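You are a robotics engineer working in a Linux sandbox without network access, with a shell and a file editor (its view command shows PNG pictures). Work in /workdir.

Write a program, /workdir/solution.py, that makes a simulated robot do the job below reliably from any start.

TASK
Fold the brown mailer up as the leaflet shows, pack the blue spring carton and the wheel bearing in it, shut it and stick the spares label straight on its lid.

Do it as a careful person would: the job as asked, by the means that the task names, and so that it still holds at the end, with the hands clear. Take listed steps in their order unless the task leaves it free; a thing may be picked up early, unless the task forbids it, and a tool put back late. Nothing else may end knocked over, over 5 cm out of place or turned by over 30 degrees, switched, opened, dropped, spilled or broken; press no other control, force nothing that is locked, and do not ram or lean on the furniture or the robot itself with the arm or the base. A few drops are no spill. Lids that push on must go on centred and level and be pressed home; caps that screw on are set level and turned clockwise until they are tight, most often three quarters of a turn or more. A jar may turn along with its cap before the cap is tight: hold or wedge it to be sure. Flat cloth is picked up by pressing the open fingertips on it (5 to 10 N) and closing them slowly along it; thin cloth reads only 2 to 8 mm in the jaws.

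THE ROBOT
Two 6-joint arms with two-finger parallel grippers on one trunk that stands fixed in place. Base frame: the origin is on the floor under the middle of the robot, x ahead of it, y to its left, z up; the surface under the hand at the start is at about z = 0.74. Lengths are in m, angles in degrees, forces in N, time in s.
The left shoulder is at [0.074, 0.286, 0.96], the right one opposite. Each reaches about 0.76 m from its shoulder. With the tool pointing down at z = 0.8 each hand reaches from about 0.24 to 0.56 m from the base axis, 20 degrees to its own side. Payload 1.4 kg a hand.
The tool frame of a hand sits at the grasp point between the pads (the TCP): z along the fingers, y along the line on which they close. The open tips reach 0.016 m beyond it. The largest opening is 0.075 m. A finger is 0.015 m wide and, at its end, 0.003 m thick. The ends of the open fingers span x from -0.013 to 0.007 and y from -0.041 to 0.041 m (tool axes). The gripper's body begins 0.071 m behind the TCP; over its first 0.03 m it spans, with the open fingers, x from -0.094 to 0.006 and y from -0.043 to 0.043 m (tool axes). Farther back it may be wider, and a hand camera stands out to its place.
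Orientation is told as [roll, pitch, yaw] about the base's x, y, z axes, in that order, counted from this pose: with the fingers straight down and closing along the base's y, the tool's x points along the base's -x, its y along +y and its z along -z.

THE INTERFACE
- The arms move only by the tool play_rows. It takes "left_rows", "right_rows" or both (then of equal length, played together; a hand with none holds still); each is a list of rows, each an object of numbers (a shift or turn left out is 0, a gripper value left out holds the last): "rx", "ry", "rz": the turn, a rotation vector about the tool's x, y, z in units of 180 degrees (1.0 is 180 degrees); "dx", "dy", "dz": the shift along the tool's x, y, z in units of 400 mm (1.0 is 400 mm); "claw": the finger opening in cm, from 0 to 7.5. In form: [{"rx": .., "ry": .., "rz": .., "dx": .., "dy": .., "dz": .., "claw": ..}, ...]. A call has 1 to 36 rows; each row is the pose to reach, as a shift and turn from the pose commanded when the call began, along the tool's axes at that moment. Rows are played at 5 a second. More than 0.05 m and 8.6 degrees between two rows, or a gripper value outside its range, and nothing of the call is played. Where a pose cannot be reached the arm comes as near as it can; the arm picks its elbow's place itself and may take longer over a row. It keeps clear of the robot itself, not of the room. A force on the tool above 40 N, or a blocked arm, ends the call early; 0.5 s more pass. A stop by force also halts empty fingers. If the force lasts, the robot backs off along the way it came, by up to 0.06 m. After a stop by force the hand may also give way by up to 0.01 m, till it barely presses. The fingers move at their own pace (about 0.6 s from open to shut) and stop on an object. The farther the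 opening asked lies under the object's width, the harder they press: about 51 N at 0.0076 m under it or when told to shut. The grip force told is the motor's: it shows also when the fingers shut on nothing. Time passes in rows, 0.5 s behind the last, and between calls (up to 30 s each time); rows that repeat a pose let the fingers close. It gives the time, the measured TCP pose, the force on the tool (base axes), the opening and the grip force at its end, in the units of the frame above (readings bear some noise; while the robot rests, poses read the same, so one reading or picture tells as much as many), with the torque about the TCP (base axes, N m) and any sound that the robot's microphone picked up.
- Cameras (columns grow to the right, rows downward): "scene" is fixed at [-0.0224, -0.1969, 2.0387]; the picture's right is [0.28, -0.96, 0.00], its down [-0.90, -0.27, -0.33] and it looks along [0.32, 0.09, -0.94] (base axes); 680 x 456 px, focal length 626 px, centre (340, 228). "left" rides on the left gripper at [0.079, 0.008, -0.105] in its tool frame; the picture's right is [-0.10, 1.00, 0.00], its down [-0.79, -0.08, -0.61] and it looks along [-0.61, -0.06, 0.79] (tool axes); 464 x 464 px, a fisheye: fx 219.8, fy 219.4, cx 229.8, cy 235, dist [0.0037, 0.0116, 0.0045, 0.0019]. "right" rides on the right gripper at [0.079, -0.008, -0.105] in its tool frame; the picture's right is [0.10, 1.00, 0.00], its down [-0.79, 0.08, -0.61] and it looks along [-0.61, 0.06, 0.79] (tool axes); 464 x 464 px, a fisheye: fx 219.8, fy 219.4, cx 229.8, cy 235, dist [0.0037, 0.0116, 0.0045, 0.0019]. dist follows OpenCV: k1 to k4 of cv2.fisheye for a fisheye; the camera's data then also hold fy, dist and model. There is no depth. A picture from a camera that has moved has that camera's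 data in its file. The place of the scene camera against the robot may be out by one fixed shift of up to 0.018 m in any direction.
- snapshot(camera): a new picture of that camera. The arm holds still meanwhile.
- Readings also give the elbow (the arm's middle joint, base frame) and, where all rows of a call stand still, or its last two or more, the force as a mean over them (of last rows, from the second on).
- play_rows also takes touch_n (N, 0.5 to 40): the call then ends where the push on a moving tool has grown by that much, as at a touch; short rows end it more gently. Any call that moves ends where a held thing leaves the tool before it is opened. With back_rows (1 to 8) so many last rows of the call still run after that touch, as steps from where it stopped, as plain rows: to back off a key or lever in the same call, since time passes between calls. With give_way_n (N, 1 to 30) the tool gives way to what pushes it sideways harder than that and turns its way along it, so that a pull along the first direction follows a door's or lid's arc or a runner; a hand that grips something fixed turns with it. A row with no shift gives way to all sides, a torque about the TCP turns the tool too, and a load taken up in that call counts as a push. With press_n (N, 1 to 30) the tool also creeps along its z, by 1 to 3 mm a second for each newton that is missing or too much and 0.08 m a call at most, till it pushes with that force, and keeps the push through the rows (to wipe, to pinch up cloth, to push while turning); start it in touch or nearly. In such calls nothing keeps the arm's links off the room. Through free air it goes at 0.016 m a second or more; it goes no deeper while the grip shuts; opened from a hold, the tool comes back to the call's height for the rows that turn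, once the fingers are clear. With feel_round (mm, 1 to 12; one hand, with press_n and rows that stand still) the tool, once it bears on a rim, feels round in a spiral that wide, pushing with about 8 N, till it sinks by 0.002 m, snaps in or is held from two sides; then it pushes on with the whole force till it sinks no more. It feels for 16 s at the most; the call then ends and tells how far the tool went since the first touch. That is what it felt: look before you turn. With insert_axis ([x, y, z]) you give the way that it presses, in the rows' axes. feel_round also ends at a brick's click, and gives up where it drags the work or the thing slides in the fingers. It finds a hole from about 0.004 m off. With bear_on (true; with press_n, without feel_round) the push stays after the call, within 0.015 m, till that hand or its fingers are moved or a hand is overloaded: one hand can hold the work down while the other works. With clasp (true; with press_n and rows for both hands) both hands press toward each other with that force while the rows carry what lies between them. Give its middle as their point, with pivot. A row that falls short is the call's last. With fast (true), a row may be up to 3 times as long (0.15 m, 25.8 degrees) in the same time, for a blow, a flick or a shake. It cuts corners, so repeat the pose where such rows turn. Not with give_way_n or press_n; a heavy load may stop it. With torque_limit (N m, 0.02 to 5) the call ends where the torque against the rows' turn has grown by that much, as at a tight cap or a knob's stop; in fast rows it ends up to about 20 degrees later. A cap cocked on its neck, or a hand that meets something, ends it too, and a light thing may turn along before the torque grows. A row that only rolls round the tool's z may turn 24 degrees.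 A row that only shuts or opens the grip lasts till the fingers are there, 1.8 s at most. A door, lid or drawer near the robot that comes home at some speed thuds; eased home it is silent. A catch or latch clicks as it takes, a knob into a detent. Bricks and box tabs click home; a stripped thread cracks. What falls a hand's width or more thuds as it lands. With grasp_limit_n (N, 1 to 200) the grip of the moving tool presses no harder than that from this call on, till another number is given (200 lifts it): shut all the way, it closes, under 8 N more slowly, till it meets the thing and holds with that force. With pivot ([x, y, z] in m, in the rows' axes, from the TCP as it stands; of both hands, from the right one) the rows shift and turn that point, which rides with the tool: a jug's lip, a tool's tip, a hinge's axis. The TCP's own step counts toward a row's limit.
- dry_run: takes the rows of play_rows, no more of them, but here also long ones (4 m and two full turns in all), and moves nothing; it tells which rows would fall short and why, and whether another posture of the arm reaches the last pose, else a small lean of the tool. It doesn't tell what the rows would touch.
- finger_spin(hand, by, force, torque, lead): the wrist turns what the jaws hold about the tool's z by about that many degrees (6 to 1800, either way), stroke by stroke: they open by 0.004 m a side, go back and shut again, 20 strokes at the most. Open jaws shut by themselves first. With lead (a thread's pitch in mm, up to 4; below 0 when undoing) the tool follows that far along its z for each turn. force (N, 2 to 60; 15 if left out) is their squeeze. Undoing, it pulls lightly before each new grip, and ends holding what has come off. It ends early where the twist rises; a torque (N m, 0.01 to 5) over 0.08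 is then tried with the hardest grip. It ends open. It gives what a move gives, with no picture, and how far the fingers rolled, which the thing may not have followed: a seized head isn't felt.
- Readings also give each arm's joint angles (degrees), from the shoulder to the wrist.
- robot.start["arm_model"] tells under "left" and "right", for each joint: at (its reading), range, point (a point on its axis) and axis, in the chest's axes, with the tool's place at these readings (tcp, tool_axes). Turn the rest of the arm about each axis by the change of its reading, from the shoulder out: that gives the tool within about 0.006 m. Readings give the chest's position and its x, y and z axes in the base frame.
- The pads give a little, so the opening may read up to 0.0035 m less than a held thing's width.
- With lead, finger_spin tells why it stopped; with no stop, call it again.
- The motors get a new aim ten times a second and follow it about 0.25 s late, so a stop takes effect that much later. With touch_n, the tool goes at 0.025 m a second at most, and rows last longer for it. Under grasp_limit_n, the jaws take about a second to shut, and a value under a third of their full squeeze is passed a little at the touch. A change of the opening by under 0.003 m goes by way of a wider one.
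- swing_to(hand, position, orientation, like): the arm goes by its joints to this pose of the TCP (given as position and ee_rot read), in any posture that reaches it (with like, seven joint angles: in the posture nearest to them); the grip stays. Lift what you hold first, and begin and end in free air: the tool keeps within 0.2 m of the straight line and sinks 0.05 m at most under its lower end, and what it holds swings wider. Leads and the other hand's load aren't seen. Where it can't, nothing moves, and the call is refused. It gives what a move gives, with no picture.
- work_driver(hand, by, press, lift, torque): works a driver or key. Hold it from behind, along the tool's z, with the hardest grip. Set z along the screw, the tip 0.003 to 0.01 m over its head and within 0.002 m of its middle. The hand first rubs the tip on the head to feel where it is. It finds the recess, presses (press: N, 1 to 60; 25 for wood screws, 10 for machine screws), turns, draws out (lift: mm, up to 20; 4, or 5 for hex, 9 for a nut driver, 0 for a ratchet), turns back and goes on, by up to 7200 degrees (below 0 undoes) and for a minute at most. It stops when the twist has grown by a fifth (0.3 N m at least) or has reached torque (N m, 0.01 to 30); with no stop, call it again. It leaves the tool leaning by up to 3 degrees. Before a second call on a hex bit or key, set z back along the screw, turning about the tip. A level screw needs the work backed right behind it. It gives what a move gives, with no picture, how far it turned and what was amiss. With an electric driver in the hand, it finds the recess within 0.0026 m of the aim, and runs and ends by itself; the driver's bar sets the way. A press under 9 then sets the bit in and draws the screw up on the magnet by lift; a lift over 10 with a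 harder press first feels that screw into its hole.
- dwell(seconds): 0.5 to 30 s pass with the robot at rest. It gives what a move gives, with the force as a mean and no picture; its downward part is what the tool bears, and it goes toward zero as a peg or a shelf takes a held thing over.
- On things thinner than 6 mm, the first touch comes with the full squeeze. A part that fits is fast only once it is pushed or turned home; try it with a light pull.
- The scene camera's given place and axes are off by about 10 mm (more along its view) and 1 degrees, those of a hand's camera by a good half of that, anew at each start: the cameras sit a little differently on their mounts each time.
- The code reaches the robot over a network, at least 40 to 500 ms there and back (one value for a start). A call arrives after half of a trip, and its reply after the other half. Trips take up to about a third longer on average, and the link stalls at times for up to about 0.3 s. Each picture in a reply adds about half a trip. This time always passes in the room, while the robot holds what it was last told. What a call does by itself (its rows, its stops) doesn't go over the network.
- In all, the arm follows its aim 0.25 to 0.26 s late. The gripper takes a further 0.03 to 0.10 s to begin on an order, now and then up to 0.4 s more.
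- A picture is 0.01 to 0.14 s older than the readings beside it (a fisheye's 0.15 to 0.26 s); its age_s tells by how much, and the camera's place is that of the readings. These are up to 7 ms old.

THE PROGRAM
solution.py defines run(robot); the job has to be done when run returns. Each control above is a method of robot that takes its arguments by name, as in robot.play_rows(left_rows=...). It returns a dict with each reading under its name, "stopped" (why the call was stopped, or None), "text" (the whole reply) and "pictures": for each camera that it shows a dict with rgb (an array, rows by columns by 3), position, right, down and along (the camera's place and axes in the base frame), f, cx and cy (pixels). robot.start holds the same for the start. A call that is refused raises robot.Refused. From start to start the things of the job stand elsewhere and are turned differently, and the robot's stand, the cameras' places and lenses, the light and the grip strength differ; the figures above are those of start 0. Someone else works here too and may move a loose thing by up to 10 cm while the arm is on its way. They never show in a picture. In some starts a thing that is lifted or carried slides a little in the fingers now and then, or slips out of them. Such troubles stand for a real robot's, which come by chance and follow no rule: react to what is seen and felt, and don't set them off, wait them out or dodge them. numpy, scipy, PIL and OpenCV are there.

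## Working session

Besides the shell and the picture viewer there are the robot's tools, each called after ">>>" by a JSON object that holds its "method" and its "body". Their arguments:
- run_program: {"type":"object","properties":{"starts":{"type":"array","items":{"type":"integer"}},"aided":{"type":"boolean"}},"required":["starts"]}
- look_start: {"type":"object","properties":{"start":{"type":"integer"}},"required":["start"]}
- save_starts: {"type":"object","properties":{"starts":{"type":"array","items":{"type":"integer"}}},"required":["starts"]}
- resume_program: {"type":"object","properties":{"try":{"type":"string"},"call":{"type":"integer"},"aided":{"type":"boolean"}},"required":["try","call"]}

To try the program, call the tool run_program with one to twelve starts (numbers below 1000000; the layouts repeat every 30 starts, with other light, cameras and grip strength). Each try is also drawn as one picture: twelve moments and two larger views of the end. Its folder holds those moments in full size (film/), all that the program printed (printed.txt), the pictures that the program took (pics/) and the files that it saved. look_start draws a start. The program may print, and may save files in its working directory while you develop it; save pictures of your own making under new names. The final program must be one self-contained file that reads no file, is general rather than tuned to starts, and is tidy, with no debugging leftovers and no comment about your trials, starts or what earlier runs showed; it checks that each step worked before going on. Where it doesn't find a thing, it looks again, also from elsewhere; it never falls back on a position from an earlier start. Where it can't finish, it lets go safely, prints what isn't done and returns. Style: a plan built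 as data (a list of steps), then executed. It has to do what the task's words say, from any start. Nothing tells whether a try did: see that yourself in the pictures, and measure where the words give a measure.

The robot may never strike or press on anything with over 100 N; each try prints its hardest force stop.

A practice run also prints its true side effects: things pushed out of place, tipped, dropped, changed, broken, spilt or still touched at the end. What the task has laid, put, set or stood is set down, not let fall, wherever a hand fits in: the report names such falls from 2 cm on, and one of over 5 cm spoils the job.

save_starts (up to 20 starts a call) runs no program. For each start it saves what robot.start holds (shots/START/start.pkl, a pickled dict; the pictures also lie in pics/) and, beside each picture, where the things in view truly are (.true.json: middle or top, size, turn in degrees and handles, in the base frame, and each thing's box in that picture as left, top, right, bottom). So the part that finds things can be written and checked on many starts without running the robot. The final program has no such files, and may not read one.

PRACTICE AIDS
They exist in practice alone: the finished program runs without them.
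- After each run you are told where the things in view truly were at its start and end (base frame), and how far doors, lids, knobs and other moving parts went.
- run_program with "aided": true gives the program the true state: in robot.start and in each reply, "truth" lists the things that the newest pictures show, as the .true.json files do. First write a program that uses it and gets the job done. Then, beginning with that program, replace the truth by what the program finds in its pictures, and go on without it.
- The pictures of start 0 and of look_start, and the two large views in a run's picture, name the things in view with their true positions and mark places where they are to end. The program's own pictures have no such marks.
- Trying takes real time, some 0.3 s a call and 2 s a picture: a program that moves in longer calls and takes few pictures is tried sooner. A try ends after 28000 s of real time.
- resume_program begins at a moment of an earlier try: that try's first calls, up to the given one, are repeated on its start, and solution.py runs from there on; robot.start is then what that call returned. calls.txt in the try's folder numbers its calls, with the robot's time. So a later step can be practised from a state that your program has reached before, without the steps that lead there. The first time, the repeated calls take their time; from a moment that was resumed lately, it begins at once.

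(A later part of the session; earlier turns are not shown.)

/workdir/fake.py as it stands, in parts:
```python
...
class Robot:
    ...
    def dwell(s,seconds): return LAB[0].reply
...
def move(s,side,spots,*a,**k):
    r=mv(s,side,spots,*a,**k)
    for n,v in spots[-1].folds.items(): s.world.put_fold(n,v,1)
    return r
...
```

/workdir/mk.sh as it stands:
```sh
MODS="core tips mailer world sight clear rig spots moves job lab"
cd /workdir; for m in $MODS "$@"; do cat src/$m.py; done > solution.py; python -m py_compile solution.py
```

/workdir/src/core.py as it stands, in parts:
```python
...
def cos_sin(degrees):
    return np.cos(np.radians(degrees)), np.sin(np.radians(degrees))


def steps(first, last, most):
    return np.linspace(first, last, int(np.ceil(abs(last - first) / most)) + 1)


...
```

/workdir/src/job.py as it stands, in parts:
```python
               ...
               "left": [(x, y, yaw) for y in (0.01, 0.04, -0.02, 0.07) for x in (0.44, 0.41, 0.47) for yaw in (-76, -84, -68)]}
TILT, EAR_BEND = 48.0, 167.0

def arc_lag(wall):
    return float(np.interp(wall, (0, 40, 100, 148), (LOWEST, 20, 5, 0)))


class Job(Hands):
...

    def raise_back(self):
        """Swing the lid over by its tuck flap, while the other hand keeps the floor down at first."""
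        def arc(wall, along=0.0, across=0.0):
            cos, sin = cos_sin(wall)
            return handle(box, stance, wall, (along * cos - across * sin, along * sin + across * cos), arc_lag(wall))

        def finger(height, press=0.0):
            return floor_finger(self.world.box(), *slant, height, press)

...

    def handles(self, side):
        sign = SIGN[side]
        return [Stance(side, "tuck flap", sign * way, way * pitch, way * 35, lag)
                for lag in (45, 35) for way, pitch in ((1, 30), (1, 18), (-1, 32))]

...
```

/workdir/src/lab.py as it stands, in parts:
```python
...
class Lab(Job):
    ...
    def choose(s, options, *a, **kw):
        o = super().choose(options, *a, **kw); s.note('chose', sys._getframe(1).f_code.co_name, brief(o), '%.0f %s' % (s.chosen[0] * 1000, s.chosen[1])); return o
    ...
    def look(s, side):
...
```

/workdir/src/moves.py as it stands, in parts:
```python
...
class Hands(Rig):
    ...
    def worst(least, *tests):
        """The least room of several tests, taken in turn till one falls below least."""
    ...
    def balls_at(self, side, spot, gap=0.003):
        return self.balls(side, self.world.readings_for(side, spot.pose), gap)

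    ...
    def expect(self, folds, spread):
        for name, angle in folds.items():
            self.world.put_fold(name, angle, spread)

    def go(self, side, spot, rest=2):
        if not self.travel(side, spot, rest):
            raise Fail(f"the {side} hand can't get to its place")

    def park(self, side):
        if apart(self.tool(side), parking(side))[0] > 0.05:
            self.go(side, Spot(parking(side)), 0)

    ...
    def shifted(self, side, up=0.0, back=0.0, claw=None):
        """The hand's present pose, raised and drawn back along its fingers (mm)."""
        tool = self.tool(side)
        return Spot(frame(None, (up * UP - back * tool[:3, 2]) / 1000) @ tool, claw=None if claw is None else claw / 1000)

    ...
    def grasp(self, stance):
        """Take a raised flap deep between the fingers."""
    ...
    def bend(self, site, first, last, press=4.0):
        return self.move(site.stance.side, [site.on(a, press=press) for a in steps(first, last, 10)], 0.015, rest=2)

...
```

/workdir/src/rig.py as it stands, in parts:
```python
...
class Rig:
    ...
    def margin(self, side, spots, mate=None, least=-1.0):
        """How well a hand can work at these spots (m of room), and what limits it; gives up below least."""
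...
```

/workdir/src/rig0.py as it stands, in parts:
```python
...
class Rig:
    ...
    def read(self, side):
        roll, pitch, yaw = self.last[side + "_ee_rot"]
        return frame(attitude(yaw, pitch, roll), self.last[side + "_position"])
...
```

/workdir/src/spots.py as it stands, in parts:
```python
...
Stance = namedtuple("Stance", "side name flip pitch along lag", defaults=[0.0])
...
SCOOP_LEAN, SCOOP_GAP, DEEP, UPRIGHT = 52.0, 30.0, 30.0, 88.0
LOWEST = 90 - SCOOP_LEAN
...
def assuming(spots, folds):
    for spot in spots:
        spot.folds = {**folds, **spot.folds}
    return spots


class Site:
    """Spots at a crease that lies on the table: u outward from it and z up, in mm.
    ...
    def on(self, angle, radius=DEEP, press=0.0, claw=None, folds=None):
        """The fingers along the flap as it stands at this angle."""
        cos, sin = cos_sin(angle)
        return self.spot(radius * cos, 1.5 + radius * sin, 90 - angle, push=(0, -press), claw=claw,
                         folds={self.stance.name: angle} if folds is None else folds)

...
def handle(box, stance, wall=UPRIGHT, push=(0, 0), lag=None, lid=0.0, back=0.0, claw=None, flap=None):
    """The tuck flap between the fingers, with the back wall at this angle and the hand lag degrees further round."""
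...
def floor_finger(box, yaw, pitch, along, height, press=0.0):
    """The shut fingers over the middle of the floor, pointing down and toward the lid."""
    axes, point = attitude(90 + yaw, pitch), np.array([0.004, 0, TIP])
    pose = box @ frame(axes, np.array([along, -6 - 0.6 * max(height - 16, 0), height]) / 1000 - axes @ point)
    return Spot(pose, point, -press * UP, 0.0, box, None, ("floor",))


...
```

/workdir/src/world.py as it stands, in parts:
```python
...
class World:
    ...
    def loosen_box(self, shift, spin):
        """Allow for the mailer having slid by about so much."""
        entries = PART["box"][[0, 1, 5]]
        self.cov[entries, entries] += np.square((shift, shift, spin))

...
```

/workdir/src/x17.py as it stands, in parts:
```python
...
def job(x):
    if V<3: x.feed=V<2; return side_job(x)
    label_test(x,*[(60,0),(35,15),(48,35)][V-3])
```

```bash
cd /workdir; python - <<'E'
p='/workdir/src/job.py'; s=open(p).read()
a=s.index('    def raise_back(self):'); b=s.index('    def handles(self')
s=s[:a]+'''    def back_margin(self, box, stance, slant, least):
        """The room for swinging the back wall up, with the mailer at this place."""
        state = {"front wall": UPRIGHT}
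        swing = [Site(box, stance).on(LOWEST, 74)] + [handle(box, stance, a, lag=arc_lag(a)) for a in steps(0, 148, 37)]
        finger = assuming([floor_finger(box, *slant, 3, 9), floor_finger(box, *slant, 75)],
                          {**state, "back wall": HAND_OVER - 5, "lid": 7, "tuck flap": 5})
        return self.worst(least, lambda: self.margin("left", assuming(swing, state), None, least), lambda: self.margin(
            "right", finger, self.balls_at("left", handle(box, stance, HAND_OVER, lag=arc_lag(HAND_OVER))), least))

    def raise_back(self):
        """Swing the lid over by its tuck flap, while the other hand keeps the floor down at first."""
        def arc(wall, along=0.0, across=0.0):
            cos, sin = cos_sin(wall)
            return handle(box, stance, wall, (along * cos - across * sin, along * sin + across * cos), arc_lag(wall))

        def finger(height, press=0.0):
            return floor_finger(self.world.box(), *slant, height, press)

        stance, slant = self.choose(BACK_WAYS, lambda o, least: self.back_margin(self.world.box(), *o, least), 0.015)
        site, angle = self.grasp(stance)
        box = site.box
        self.bend(site, angle, LOWEST, 1)
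        self.go("right", finger(75))
        self.look("right")
        self.move("right", [finger(16)], 0.015)
        self.look("right")
        self.move("right", [finger(3), finger(3, 9)], 0.005, 2.5)
        self.move("left", [arc(a, 1.5, 1.5) for a in steps(0, HAND_OVER - 8, 6)] + [arc(HAND_OVER, -7, 1.8)], 0.015, rest=2)
        self.expect({"back wall": HAND_OVER - 5, "lid": 7, "tuck flap": 5}, 4)
        self.move("right", [finger(3), finger(16), finger(75)], 0.02, rest=0)
        self.park("right")
        self.move("left", [arc(a, np.interp(a, (100, 148), (-6, -1.5)), 1.4) for a in steps(HAND_OVER + 4, 148, 6)], 0.015)
        self.dwell(30)
        self.move("left", [handle(box, stance, a, (0, -1.5), np.interp(a, (86, 148), (20, 0))) for a in steps(148, 86, 6)], 0.02)
        self.move("left", [self.shifted("left", 0, 0, 36), self.shifted("left", 0, 45)], 0.012)
        self.holder = None
        self.expect({"back wall": 81, "lid": 2, "tuck flap": 21, "left back ear": -1, "right back ear": -1}, 4)
        self.world.loosen_box(0.005, 2)

'''+s[b:]
s=s.replace("TILT, EAR_BEND = 48.0, 167.0","""BACK_WAYS = [(Stance("left", "tuck flap", 1, pitch, along), slant) for along in (-30, -15, 0) for pitch in (-38, -33)
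             for slant in ((0, -32, 40), (10, -36, 40))]
TILT, EAR_BEND, HAND_OVER = 48.0, 167.0, 95.0""")
s=s.replace("np.interp(wall, (0, 40, 100, 148), (LOWEST, 20, 5, 0))","np.interp(wall, (0, 40, 95, 148), (LOWEST, 20, 4, 0))")
open(p,'w').write(s)
E
echo "RESUME=lambda s:('024_start5',81)" > src/res.py; sh mk.sh x16; python fake.py 5 | grep -v "chose away" | tail -8; sh mk.sh x16 res
```

```text
34 chose pick_up (left front wall -1 -15 -35 0.0) 13 trunk
46 chose raise_front (left front wall -1 -25 0 0.0) 25 back wall
53 chose raise_back ((left tuck flap 1 -38 -15 0.0) (10 -36 40)) 14 front wall
68 chose place_for ((0.41 0.19 -84) (left tuck flap -1 30 35 45)) 11 right lid wing
114 LATCH True
115 chose place_for ((0.44 -0.02 -76) (right tuck flap 1 30 35 45)) 11 left lid wing
160 LATCH True
 sim s ~ 418 calls 164
```

>>> {"method": "resume_program", "body": {"try": "024_start5", "call": 81, "aided": true}}

```text
start 5: the program ran to its end; ended at 582 s after 132 calls; force stops 4, the hardest at 40 N; side effects: none; picture: runs/025_start5/film.png
truly, at the start (base frame, m): brown mailer middle [0.385, 0.005, 0.741], turned 9.0 degrees; blue spring carton middle [0.534, 0.252, 0.749], turned 119.0 degrees; brown mailer inside top [0.384, 0.008, 0.743], turned 9.0 degrees; wheel bearing middle [0.501, 0.423, 0.748], turned -44.0 degrees; spares label middle [0.414, -0.232, 0.815], turned -107.0 degrees; brown mailer left front ear middle [0.285, -0.097, 0.741], turned to -0.0 degrees (shut 90.0, open 0.0); brown mailer left outer wall middle [0.263, -0.015, 0.741], turned to -0.0 degrees (shut 90.0, open 0.0); brown mailer left wall top middle [0.231, -0.02, 0.741], turned to -0.0 degrees (shut 90.0, open 0.0); brown mailer left inner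 wall middle [0.199, -0.025, 0.741], turned to -0.0 degrees (shut 90.0, open 0.0); brown mailer front wall middle [0.398, -0.08, 0.741], turned to 0.0 degrees (shut 90.0, open 0.0); brown mailer left back ear middle [0.258, 0.07, 0.741], turned to 0.0 degrees (shut 90.0, open 0.0); label feeder middle [0.45, -0.243, 0.777], turned -107.0 degrees; brown mailer back wall middle [0.371, 0.09, 0.741], turned to -0.0 degrees (shut 90.0, open 0.0); brown mailer tuck flap middle [0.345, 0.253, 0.741], turned to -0.0 degrees (shut 90.0, open 0.0); brown mailer right front ear middle [0.511, -0.061, 0.741], turned to -0.0 degrees (shut 90.0, open 0.0); brown mailer left lid wing middle [0.255, 0.157, 0.741], turned to 0.0 degrees (shut 90.0, open 0.0)
truly, at the end (base frame, m): brown mailer middle [0.524, 0.005, 0.741], turned -76.0 degrees; blue spring carton middle [0.313, 0.497, 0.749], turned -120.0 degrees; brown mailer inside top [0.528, 0.006, 0.743], turned -76.0 degrees; wheel bearing middle [0.303, 0.593, 0.748], turned 60.0 degrees; spares label middle [0.414, -0.232, 0.815], turned -107.0 degrees; label feeder middle [0.45, -0.243, 0.777], turned -107.0 degrees; brown mailer left inner wall middle [0.477, 0.185, 0.753], turned to 1.2 degrees (shut 90.0, open 0.0); brown mailer right inner wall middle [0.57, -0.176, 0.752], turned to 1.3 degrees (shut 90.0, open 0.0)
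truly, parts that move: brown mailer left front ear turns from 90 (shut) to 0 (open) degrees: -0 at the start, -18.4 to 0.2 on the way, -5.5 at the end; brown mailer left outer wall turns from 90 (shut) to 0 (open) degrees: -0 at the start, -0 to 2.9 on the way, 1.9 at the end; brown mailer left wall top turns from 90 (shut) to 0 (open) degrees: -0 at the start, -0 to 16.4 on the way, 16.3 at the end; brown mailer left inner wall turns from 90 (shut) to 0 (open) degrees: -0 at the start, -0 to 1.3 on the way, 1.2 at the end; brown mailer front wall turns from 90 (shut) to 0 (open) degrees: 0 at the start, 0 to 144.5 on the way, 70.3 at the end; brown mailer left back ear turns from 90 (shut) to 0 (open) degrees: 0 at the start, -5.1 to 0.4 on the way, -1.4 at the end; brown mailer back wall turns from 90 (shut) to 0 (open) degrees: -0 at the start, -0.1 to 138.1 on the way, 80.9 at the end; brown mailer tuck flap turns from 90 (shut) to 0 (open) degrees: -0 at the start, -0 to 70.1 on the way, 21.7 at the end
```

```bash
cd /workdir; cat runs/025_start5/notes.txt | cut -c1-130
```

```text
81 chose raise_back ((left tuck flap 1 -38 -15 0.0) (10 -36 40)) 14 front wall
83 look l 99 129 [1 -1 1]
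84 grasp L[-18 247 18]g30/0F[1 2 -1] fw=88 tf=40 lfe=-8 rfe=-8 box 404 142 -21
85 grasp L[-19 247 20]g2/50F[0 2 0]
86 bend L[-19 250 19]g2/50F[-1 -3 1] box 406 143 -21
88 look r 213 264 [12 -18 -9]
89 raise_b R[41 -8 18]g0/39F[0 1 1]
90 look r 79 157 [1 0 -1]
91 raise_b R[39 -10 0]g0/39F[1 1 8] fw=86
93 raise_b L[-19 43 196]g2/50F[1 1 7] bw=88 l=8 tf=5
94 raise_b R[40 -42 71]g0/38F[3 5 -2]
96 raise_b L[-18 -105 113]g2/50F[-1 5 2] bw=137 l=12 tf=1 lbe=-2
97 dwell l=11 lbe=-5
98 raise_b L[-19 63 196]g2/50F[0 0 0] bw=84 l=2 tf=20 lbe=-1 box 404 139 -22
99 raise_b L[-47 52 229]g36/0F[0 -1 -1] bw=81
99 chose place_for ((0.41 0.19 -84) (left tuck flap -1 30 35 45)) 12 right lid wing
101 look l 124 174 [1 0 0]
102 grasp L[-54 -60 32]g30/0F[0 -1 0]
103 grasp L[-55 -59 31]g2/50F[-1 0 0]
104 shift_b L[-56 -58 34]g2/50F[0 -1 1] bw=78 box 413 189 -84
105 hold_do L[-56 -59 30]g2/50F[0 0 5] fw=88 box 411 190 -84
106 look s 188 262
108 look r 145 282 [2 -1 -1]
109 sweep R[121 -84 29]g0/39F[1 0 1] rfe=-5
110 sweep R[76 -28 32]g0/38F[4 -4 1] rfe=123
111 sweep R[58 -41 31]g0/39F[1 1 1] rfe=165
112 sweep R[111 -29 26]g0/38F[-2 2 0] rfe=93
113 sweep R[120 -36 75]g0/39F[-1 1 0]
114 hold_do L[-56 -58 31]g2/50F[0 0 0]
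115 release L[-56 -61 75]g37/0F[1 0 0]
117 look l 170 247 [2 0 1]
118 take_ha L[-33 83 198]g50/0F[-1 -1 -1]
119 take_ha L[-40 19 199]g2/50F[0 -1 0] fw=86 bw=91 l=4 tf=36 box 475 192 -85 tilt2
120 hold_do L[-36 41 192]g2/50F[0 -2 6] bw=85 tf=44
122 look r 0 210 [0 0 0]
122 TIGHT r 0 joint 3 sweep
123 !! stopped in the force on the tool passed its limit at 40 N (the readings are from
123 sweep R[131 49 50]g0/39F[-1 4 -2] bw=88 tf=41 box 491 195 -86 tilt2
123 TIGHT r 0 joint 3 sweep
124 sweep R[154 -28 -28]g0/39F[3 5 -7] bw=97 tf=34 rlw=31 box 525 225 -81 tilt2
124 TIGHT r -11 right lid wing sweep
125 sweep R[117 -2 37]g0/38F[8 -6 3] bw=113 l=6 tf=17 rbe=-3 row=3 rwt=2 rlw=83 box 575 265 -77 tilt5
125 TIGHT r -11 right lid wing sweep
126 !! right hand row 1 (row 1: the arm is stretched; short by 0.009 m and 2.0 degrees)
126 !! stopped in the force on the tool passed its limit at 40 N (the readings are from
126 sweep R[128 -13 12]g0/39F[-3 5 -1] box 578 267 -77 tilt5
127 sweep R[133 -39 23]g0/38F[-4 8 -2] bw=103 l=3 tf=26 rlw=77 box 567 256 -76 tilt5
129 crease_ L[97 -31 257]g2/50F[-3 -2 2] bw=110 tf=33 rbe=89 rlw=49 box 571 183 -70 tilt48
130 crease_ L[-27 -29 212]g2/50F[0 -4 2] bw=97 tf=27 rbe=-2 box 570 246 -79 tilt12
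131 hold_do L[-26 -18 195]g2/49F[0 -2 1] bw=106 tf=24 box 559 250 -78 tilt4
132 look s 139 204
134 look r 19 140 [0 0 0]
135 roll_si R[181 7 43]g0/39F[-2 8 -3] rwt=14 tilt4
136 roll_si R[118 0 116]g0/38F[3 -8 1] tilt4
137 roll_si R[116 -6 75]g60/0F[-1 5 -1] rlw=99 box 561 257 -77 tilt4
138 hold_do L[-22 -32 190]g2/50F[-2 3 1] bw=109 rbe=-3 rlw=96 box 561 260 -76 tilt4
139 roll_si R[109 -9 76]g60/0F[4 -3 0] rlw=112 tilt4
140 roll_si R[93 -20 62]g60/0F[1 -1 0] rlw=128 box 564 262 -76 tilt4
141 roll_si R[79 -24 45]g60/0F[3 -3 0] tilt4
141 TIGHT r 0 joint 3 insist
142 roll_si R[86 -37 27]g51/0F[14 -22 9] fw=74 bw=111 rlw=98 tilt4
142 TIGHT r -4 tuck flap insist
143 !! stopped in the force on the tool passed its limit at 40 N (the readings are from
143 roll_si R[88 -39 17]g51/0F[-4 8 -1] fw=71 tilt4
143 TIGHT r -4 tuck flap insist
144 !! stopped in the force on the tool passed its limit at 40 N (the readings are from
144 roll_si R[99 -51 11]g46/0F[-3 8 -2] fw=64 bw=109 rfe=85 box 562 262 -76 tilt4
144 TIGHT r 0 joint 3 insist
145 roll_si R[111 -53 20]g40/0F[0 0 1] fw=61 bw=103 tf=32 rfe=74 rlw=115 box 544 251 -76 tilt3
145 TIGHT r 0 joint 3 insist
146 roll_si R[113 -54 16]g34/1F[16 -25 2] fw=56 rfe=48 rbe=-1 rlw=112 box 544 249 -76 tilt2
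146 TIGHT r 0 joint 3 insist
147 roll_si R[110 -54 16]g28/1F[15 -24 2] bw=102 rfe=54 box 544 247 -76 tilt2
147 TIGHT r 0 joint 3 insist
148 roll_si R[106 -52 17]g22/1F[7 -13 1] fw=58 rfe=63 box 544 244 -76 tilt2
148 TIGHT r 0 joint 3 insist
149 roll_si R[96 -53 16]g3/30F[-2 -2 -1] bw=99 tf=30 rfe=89 row=1 box 549 235 -76 tilt5
150 dwell tilt5
150 TIGHT r 0 joint 3 insist
151 roll_si R[112 -51 20]g34/1F[11 -17 1] fw=64 tf=32 rfe=72 rlw=115 box 544 240 -76 tilt3
151 TIGHT r 0 joint 3 insist
152 roll_si R[115 -39 59]g34/0F[7 -10 -1] fw=70 tf=35 rfe=74 rlw=70 box 536 242 -76 tilt2
153 roll_si R[132 -16 102]g34/0F[-4 8 0] rlw=54 box 539 245 -76 tilt2
153 LATCH True
155 look s 102 191
155 side1 rbe=90 row=89 rwt=90 riw=90 tilt2
155 chose place_for ((0.47 -0.02 -76) (right tuck flap 1 30 35 45)) 10 front wall
156 shift_b L[-32 -55 224]g2/50F[-1 0 0] bw=91 tf=25 box 589 63 -78 tilt26
157 hold_do L[-32 -55 224]g2/50F[-1 0 0] tilt26
158 let_go L[-24 -88 254]g56/0F[1 0 0] bw=80 l=1 tf=23 lfe=-5 box 580 66 -77
160 look s 188 275
162 look r 170 230 [-10 0 2]
163 take_ha R[29 80 235]g50/0F[0 -2 0] tf=24 rbe=-1 row=1
164 take_ha R[33 61 193]g2/50F[1 -12 -2] bw=83 l=3 tf=39 box 588 67 -77 tilt5
165 hold_do R[27 20 138]g2/50F[-1 4 0] bw=91 tf=36 row=2 rwt=15 box 593 55 -78 tilt3
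166 shift_b R[34 -18 201]g2/50F[0 1 -1] bw=92 tf=22 row=1 box 525 8 -75 tilt17
167 hold_do R[29 -34 172]g2/50F[-1 -1 1] bw=112 tf=9 row=-1 box 525 1 -75 tilt5
168 look s 93 197
170 look l 0 0 [0 0 0]
171 sweep L[-166 142 80]g0/35F[0 2 -1] low=2 tilt4
171 TIGHT l -9 left lid wing sweep
172 sweep L[-99 120 72]g0/36F[-4 -3 1] tilt4
172 TIGHT l -15 tuck flap sweep
173 sweep L[-161 121 64]g0/35F[-7 -1 -1] bw=117 box 543 -26 -79 tilt3
173 TIGHT l -24 tuck flap sweep
174 sweep L[-142 115 54]g0/35F[0 1 -1] lbe=-3 box 539 -19 -78 tilt3
175 sweep L[-200 170 156]g0/36F[1 0 -1] tilt3
177 look l 92 207 [0 1 2]
178 sweep L[-145 2 43]g0/36F[-1 -1 0] tilt3
178 TIGHT l -3 tuck flap sweep
179 sweep L[-103 59 79]g0/36F[-2 -4 0] tilt3
179 TIGHT l -12 left lid wing sweep
180 sweep L[-86 42 64]g0/35F[0 0 1] tilt3
180 TIGHT l -12 left lid wing sweep
181 sweep L[-142 57 73]g0/35F[2 5 -1] box 537 -16 -78 tilt3
182 sweep L[-188 115 170]g0/35F[0 -1 -1] tilt3
183 TIGHT r -2 joint 3 crease_side
184 crease_ R[-96 -15 246]g2/50F[4 -4 4] bw=111 tf=24 rwt=12 rlw=55 box 501 59 -78 tilt48
184 TIGHT r -2 joint 3 crease_side
185 crease_ R[29 -2 189]g2/50F[-1 1 1] bw=115 row=2 rwt=27 riw=7 box 503 -4 -75 tilt13
186 hold_do R[29 -2 176]g2/50F[0 -2 3] bw=121 tf=20 rbe=-3 box 499 -6 -75 tilt19
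187 look s 69 206
189 look l 0 31 [0 0 0]
190 roll_si L[-211 83 82]g0/35F[-1 0 -1] lbe=-2 lwt=16 tilt19
191 roll_si L[-151 78 134]g0/36F[-1 -1 0] tilt19
192 roll_si L[-136 86 115]g60/0F[0 -1 1] tilt19
193 hold_do R[30 -37 162]g2/50F[-1 3 1] tf=10 box 512 1 -74 tilt7
194 roll_si L[-116 70 108]g60/0F[0 -1 0] tilt6
195 roll_si L[-106 72 96]g60/0F[0 -1 0] tilt6
195 TIGHT l 1 left lid wing insist
196 roll_si L[-97 73 78]g60/0F[-2 -3 1] tilt5
196 TIGHT l -8 left lid wing insist
197 roll_si L[-101 77 66]g52/0F[0 -1 0] tilt5
197 TIGHT l -12 left lid wing insist
198 roll_si L[-100 78 60]g46/0F[-2 0 0] box 515 0 -74 tilt4
198 TIGHT l -21 tuck flap insist
199 roll_si L[-102 79 52]g40/0F[-1 -1 0] tf=8 box 517 -0 -74 tilt3
199 TIGHT l -25 tuck flap insist
200 roll_si L[-106 82 54]g34/0F[2 2 0] bw=119 tilt2
200 TIGHT l -25 tuck flap insist
201 roll_si L[-109 81 52]g28/0F[2 2 0] tilt2
201 TIGHT l -23 tuck flap insist
202 roll_si L[-112 79 49]g22/0F[2 2 -1] tilt2
202 TIGHT l -19 lid insist
203 roll_si L[-118 79 55]g0/0F[3 3 -1] box 520 -1 -74 tilt2
204 dwell tilt2
204 TIGHT l -19 lid insist
205 roll_si L[-118 79 55]g34/0F[1 1 0] tilt2
205 TIGHT l -8 tuck flap insist
206 roll_si L[-119 56 99]g34/0F[1 2 -1] tilt2
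207 roll_si L[-161 29 127]g34/0F[2 2 -1] tilt2
207 LATCH True
209 hold_do R[32 -20 201]g2/50F[0 -2 0] bw=92 tf=22 low=90 lwt=90 liw=90 row=1 rwt=15 box 524 6 -75 tilt16
210 let_go R[32 -53 241]g56/0F[1 2 0] bw=81
212 look s 159 242
212 side2 l=0 liw=1 riw=1
213 look s 159 242
```

```bash
cd /workdir && wc -l src/*.py
```

```text
    52 src/clear.py
   223 src/core.py
    64 src/exp.py
    54 src/flat0.py
   176 src/job.py
   128 src/lab.py
   112 src/mailer.py
   212 src/moves.py
   203 src/moves0.py
     1 src/res.py
   189 src/rig.py
    50 src/rig0.py
    94 src/sight.py
   180 src/spots.py
    46 src/tips.py
   144 src/world.py
    51 src/x0.py
    28 src/x1.py
    15 src/x10.py
    40 src/x11.py
    63 src/x12.py
    70 src/x13.py
    64 src/x14.py
    51 src/x15.py
    21 src/x16.py
    33 src/x17.py
    28 src/x2.py
    54 src/x3.py
    74 src/x4.py
    41 src/x5.py
    63 src/x6.py
    23 src/x7.py
    24 src/x8.py
    30 src/x9.py
    39 src/y1.py
  2740 total
```

```bash
cd /workdir && cat src/core.py src/tips.py
```

```text
from collections import namedtuple
from itertools import product

import cv2
import numpy as np
from scipy.spatial import ConvexHull
from scipy.spatial.distance import cdist
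from scipy.spatial.transform import Rotation

SIDES = ("left", "right")
DOWN = np.diag([-1.0, 1.0, -1.0])
UP = np.array([0.0, 0.0, 1.0])
TABLE = 0.74
TIP = 0.016


# ---------------------------------------------------------------- geometry

def unit(v):
    v = np.asarray(v, float)
    return v / np.linalg.norm(v)


def turn(axis, degrees):
    """Rotation matrix about a unit axis."""
    x, y, z = axis
    k = np.array([[0, -z, y], [z, 0, -x], [-y, x, 0]])
    a = np.radians(degrees)
    return np.eye(3) + np.sin(a) * k + (1 - np.cos(a)) * k @ k


def attitude(yaw=0.0, pitch=0.0, roll=0.0):
    """Tool axes for angles counted from the fingers-down pose."""
    return turn((0, 0, 1), yaw) @ turn((0, 1, 0), pitch) @ turn((1, 0, 0), roll) @ DOWN


def frame(rotation=None, position=(0, 0, 0)):
    t = np.eye(4)
    if rotation is not None:
        t[:3, :3] = rotation
    t[:3, 3] = position
    return t


def inverse(t):
    return frame(t[:3, :3].T, -t[:3, :3].T @ t[:3, 3])


def carry(t, points):
    return np.asarray(points, float) @ t[:3, :3].T + t[:3, 3]


def about(axis, point, degrees):
    r = turn(axis, degrees)
    return frame(r, np.asarray(point) - r @ point)


def placed(x, y, yaw):
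    return frame(turn(UP, yaw), (x, y, TABLE))


def heading(t):
    return np.degrees(np.arctan2(t[1, 0], t[0, 0]))


def cos_sin(degrees):
    return np.cos(np.radians(degrees)), np.sin(np.radians(degrees))


def steps(first, last, most):
    return np.linspace(first, last, int(np.ceil(abs(last - first) / most)) + 1)


def rotvec(rotation):
    return Rotation.from_matrix(rotation).as_rotvec()


def nudge(v):
    """Frame of a shift v[:3] and a rotation vector v[3:]."""
    return frame(Rotation.from_rotvec(v[3:6]).as_matrix(), v[:3])


def blend(a, b, share):
    w = rotvec(a[:3, :3].T @ b[:3, :3])
    return frame(a[:3, :3] @ Rotation.from_rotvec(w * share).as_matrix(),
                 a[:3, 3] + share * (b[:3, 3] - a[:3, 3]))


def apart(a, b):
    """Distance (m) and angle (degrees) between two frames."""
    return (np.linalg.norm(a[:3, 3] - b[:3, 3]),
            np.degrees(np.linalg.norm(rotvec(a[:3, :3].T @ b[:3, :3]))))


def wrap(degrees):
    return (degrees + 180.0) % 360.0 - 180.0


# -------------------------------------------------------------- kinematics

def tool_reading(reply, side):
    roll, pitch, yaw = reply[side + "_ee_rot"]
    return frame(attitude(yaw, pitch, roll), reply[side + "_position"])


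class Chain:
    """One arm's six joints, from the model that the robot gives at the start."""

    def __init__(self, start, side):
        model = start["arm_model"][side]
        keep = [i for i, a in enumerate(model["axis"]) if np.linalg.norm(a) > 0.5]
        self.keep = keep
        self.at = np.array(model["at"])[keep]
        self.limits = np.array(model["range"])[keep]
        self.axes = [unit(model["axis"][i]) for i in keep]
        chest = np.array(start["chest position"])
        self.points = [np.array(model["point"][i]) + chest for i in keep]
        u, _, v = np.linalg.svd(np.array(model["tool_axes"]).T)
        self.tool = frame(u @ v, np.array(model["tcp"]) + chest)
        wrist = self.points[5] + self.axes[5] * ((self.points[4] - self.points[5]) @ self.axes[5])
        self.wrist = carry(inverse(self.tool), wrist)
        out = unit((wrist - self.points[0]) * (1, 1, 0))
        plane = np.array([((p - self.points[0]) @ out, p[2]) for p in (*self.points[1:4], wrist)])
        self.shoulder, self.lengths = plane[0], np.linalg.norm(np.diff(plane, axis=0), axis=1)
        self.zero = self.angles(self.tool)
        self.senses = np.sign(wrap(self.angles(self.forward(self.at + 2.0)) - self.zero))

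    def links(self, q):
        t, out = np.eye(4), []
        for axis, point, angle in zip(self.axes, self.points, q - self.at):
            t = t @ about(axis, point, angle)
            out.append(t)
        return out

    def forward(self, q):
        return self.links(q)[-1] @ self.tool

    def jacobian(self, q):
        links = self.links(q)
        tool = links[-1] @ self.tool
        axes = np.array([t[:3, :3] @ a for t, a in zip(links, self.axes)])
        points = np.array([carry(t, p) for t, p in zip(links, self.points)])
        return tool, np.hstack([np.cross(axes, tool[:3, 3] - points), axes]).T

    def weight_torque(self, q):
        """The torque of the arm's own weight about each joint (N m)."""
        links = self.links(q)
        points = np.array([carry(t, p) for t, p in zip(links, self.points)])
        axes = np.array([t[:3, :3] @ a for t, a in zip(links, self.axes)])
        centres = np.array([points[0], *(points[1:4] + points[2:5]) / 2, points[5],
                            carry(links[-1] @ self.tool, (-0.04, 0, -0.085))])
        masses = np.array([0.0, 1.47, 0.98, 0.47, 0.4, 0.55])
        moments = np.cumsum((centres * masses[:, None])[::-1], 0)[::-1]
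        levers = moments - points * np.cumsum(masses[::-1])[::-1, None]
        return -9.81 * (levers[:, 1] * axes[:, 0] - levers[:, 0] * axes[:, 1])

    def angles(self, tool):
        """The six angles that make up a posture, each from a zero of its own (degrees)."""
        wrist = carry(tool, self.wrist)
        bearing = np.arctan2(*(wrist - self.points[0])[1::-1])
        out = np.array([np.cos(bearing), np.sin(bearing), 0.0])
        across, fingers = np.cross(UP, out), tool[:3, 2]
        dip = np.arctan2(-fingers[2], fingers @ out)
        upper, fore, last = self.lengths
        reach = (wrist - self.points[0]) @ out - self.shoulder[0] - last * np.cos(dip)
        rise = wrist[2] - self.shoulder[1] + last * np.sin(dip)
        bend = np.arccos(np.clip((reach ** 2 + rise ** 2 - upper ** 2 - fore ** 2) / (2 * upper * fore), -1, 1))
        lift = -np.arctan2(rise, reach) - np.arctan2(fore * np.sin(bend), upper + fore * np.cos(bend))
        swivel = np.sin(dip) * out + np.cos(dip) * UP
        roll = np.arctan2(swivel @ tool[:3, 1], -swivel @ tool[:3, 0])
        return np.degrees([bearing, lift, bend, dip - lift - bend, np.arcsin(fingers @ across), roll])

    def solve(self, goal):
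        """Joint angles for a pose of the tool, whether or not the joints go that far."""
        return self.at + self.senses * wrap(self.angles(goal) - self.zero)

    def slack(self, q):
        """By how many degrees each joint keeps off its nearer end."""
        return np.minimum(q - self.limits[:, 0], self.limits[:, 1] - q)


# ----------------------------------------------------------------- cameras

class View:
    """A picture with its lens and its place."""

    def __init__(self, data):
        self.rgb = np.asarray(data["rgb"])
        u, _, v = np.linalg.svd(np.array([data["right"], data["down"], data["along"]], float).T)
        self.pose = frame(u @ v, data["position"])
        self.f = np.array([data["f"], data.get("fy", data["f"])], float)
        self.centre = np.array([data["cx"], data["cy"]], float)
        self.dist = np.array(data["dist"], float) if "dist" in data else None

    def bend(self, angle):
        k, a = self.dist, angle * angle
        return angle * (1 + a * (k[0] + a * (k[1] + a * (k[2] + a * k[3]))))

    def pixels(self, local):
        """Pixels of points given in the camera's own frame."""
        if self.dist is None:
            return local[..., :2] / np.maximum(local[..., 2:], 1e-6) * self.f + self.centre
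        r = np.linalg.norm(local[..., :2], axis=-1, keepdims=True) + 1e-12
        return local[..., :2] / r * self.bend(np.arctan2(r, local[..., 2:])) * self.f + self.centre

    def project(self, points):
        return self.pixels(carry(inverse(self.pose), points))

    def rays(self, pixels):
        """Unit rays, in the camera's own frame."""
        xy = (np.asarray(pixels, float) - self.centre) / self.f
        r = np.linalg.norm(xy, axis=-1, keepdims=True) + 1e-12
        if self.dist is None:
            angle = np.arctan(r)
        else:
            angle = np.minimum(r, 1.6)
            for _ in range(8):
                angle -= 0.8 * (self.bend(angle) - np.minimum(r, 1.6))
        return np.concatenate([xy / r * np.sin(angle), np.cos(angle)], -1)

    def onto(self, pixels, height):
        rays = self.rays(pixels) @ self.pose[:3, :3].T
        return self.pose[:3, 3] + rays * ((height - self.pose[2, 3]) / rays[..., 2:])


# Outlines of the two open fingertips in the left hand's picture, in pixels from each tip's end.
TIP_OUTLINES = ([(5.0, 30.0), (4.8, 14.0), (1.8, 0.6), (-1.8, 0.0), (-18.8, 28.0)],
                [(19.5, 27.5), (1.8, 0.0), (-1.9, 0.7), (-2.3, 16.0), (-0.8, 30.0)])
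TIP_CORNER = np.array([0.0059, 0.0392, 0.016])


def sample(image, pixels):
    return cv2.remap(image, pixels[..., 0].astype("f4"), pixels[..., 1].astype("f4"),
                     cv2.INTER_LINEAR, borderMode=cv2.BORDER_REPLICATE)


def find_tip(shade, outline, guess):
    """Pixel of a dark fingertip's end near the guess, and how well its outline stands out."""
    points, normals = [], []
    for a, b in zip(outline[:-1], outline[1:]):
        length = np.linalg.norm(b - a)
        count = int(length) if length > 5 else 14
        points += [a + (b - a) * (k + 0.5) / count for k in range(count)]
        normals += [np.array([a[1] - b[1], b[0] - a[0]]) / length] * count
    points, normals = np.array(points), np.array(normals)
    normals *= np.sign(((points - [0, 20]) * normals).sum(1).mean())
    best = np.asarray(guess, float)
    for reach, step in ((26, 1.0), (1.5, 0.15)):
        ticks = np.arange(-reach, reach + step / 2, step)
        shifts = best + np.stack(np.meshgrid(ticks, ticks), -1).reshape(-1, 2)
        at = shifts[:, None] + points
        inner, outer = sample(shade, at - 0.8 * normals), sample(shade, at + 0.8 * normals)
        score = (np.clip(outer - inner, -0.2, None) / (outer + inner + 10)).mean(1) if step == 1 else (outer - inner).mean(1)
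        if step == 1:
            quality = score.max()
        best = shifts[score.argmax()]
    return best, quality


def find_tips(view, mount, side):
    """Pixels of the two open fingertips; the first is the one on the tool's -y."""
    shade = cv2.GaussianBlur(view.rgb[..., :2].astype("f4").mean(-1), (0, 0), 0.6)
    outlines = [np.array(o) for o in TIP_OUTLINES]
    if side == "right":
        outlines = [o * [-1, 1] for o in outlines[::-1]]
    corners = np.array([TIP_CORNER * [1, -1, 1], TIP_CORNER])
    guesses = view.pixels(carry(inverse(mount), corners))
    found = [find_tip(shade, o, g) for o, g in zip(outlines, guesses)]
    return np.array([f[0] for f in found]), min(f[1] for f in found), corners
```

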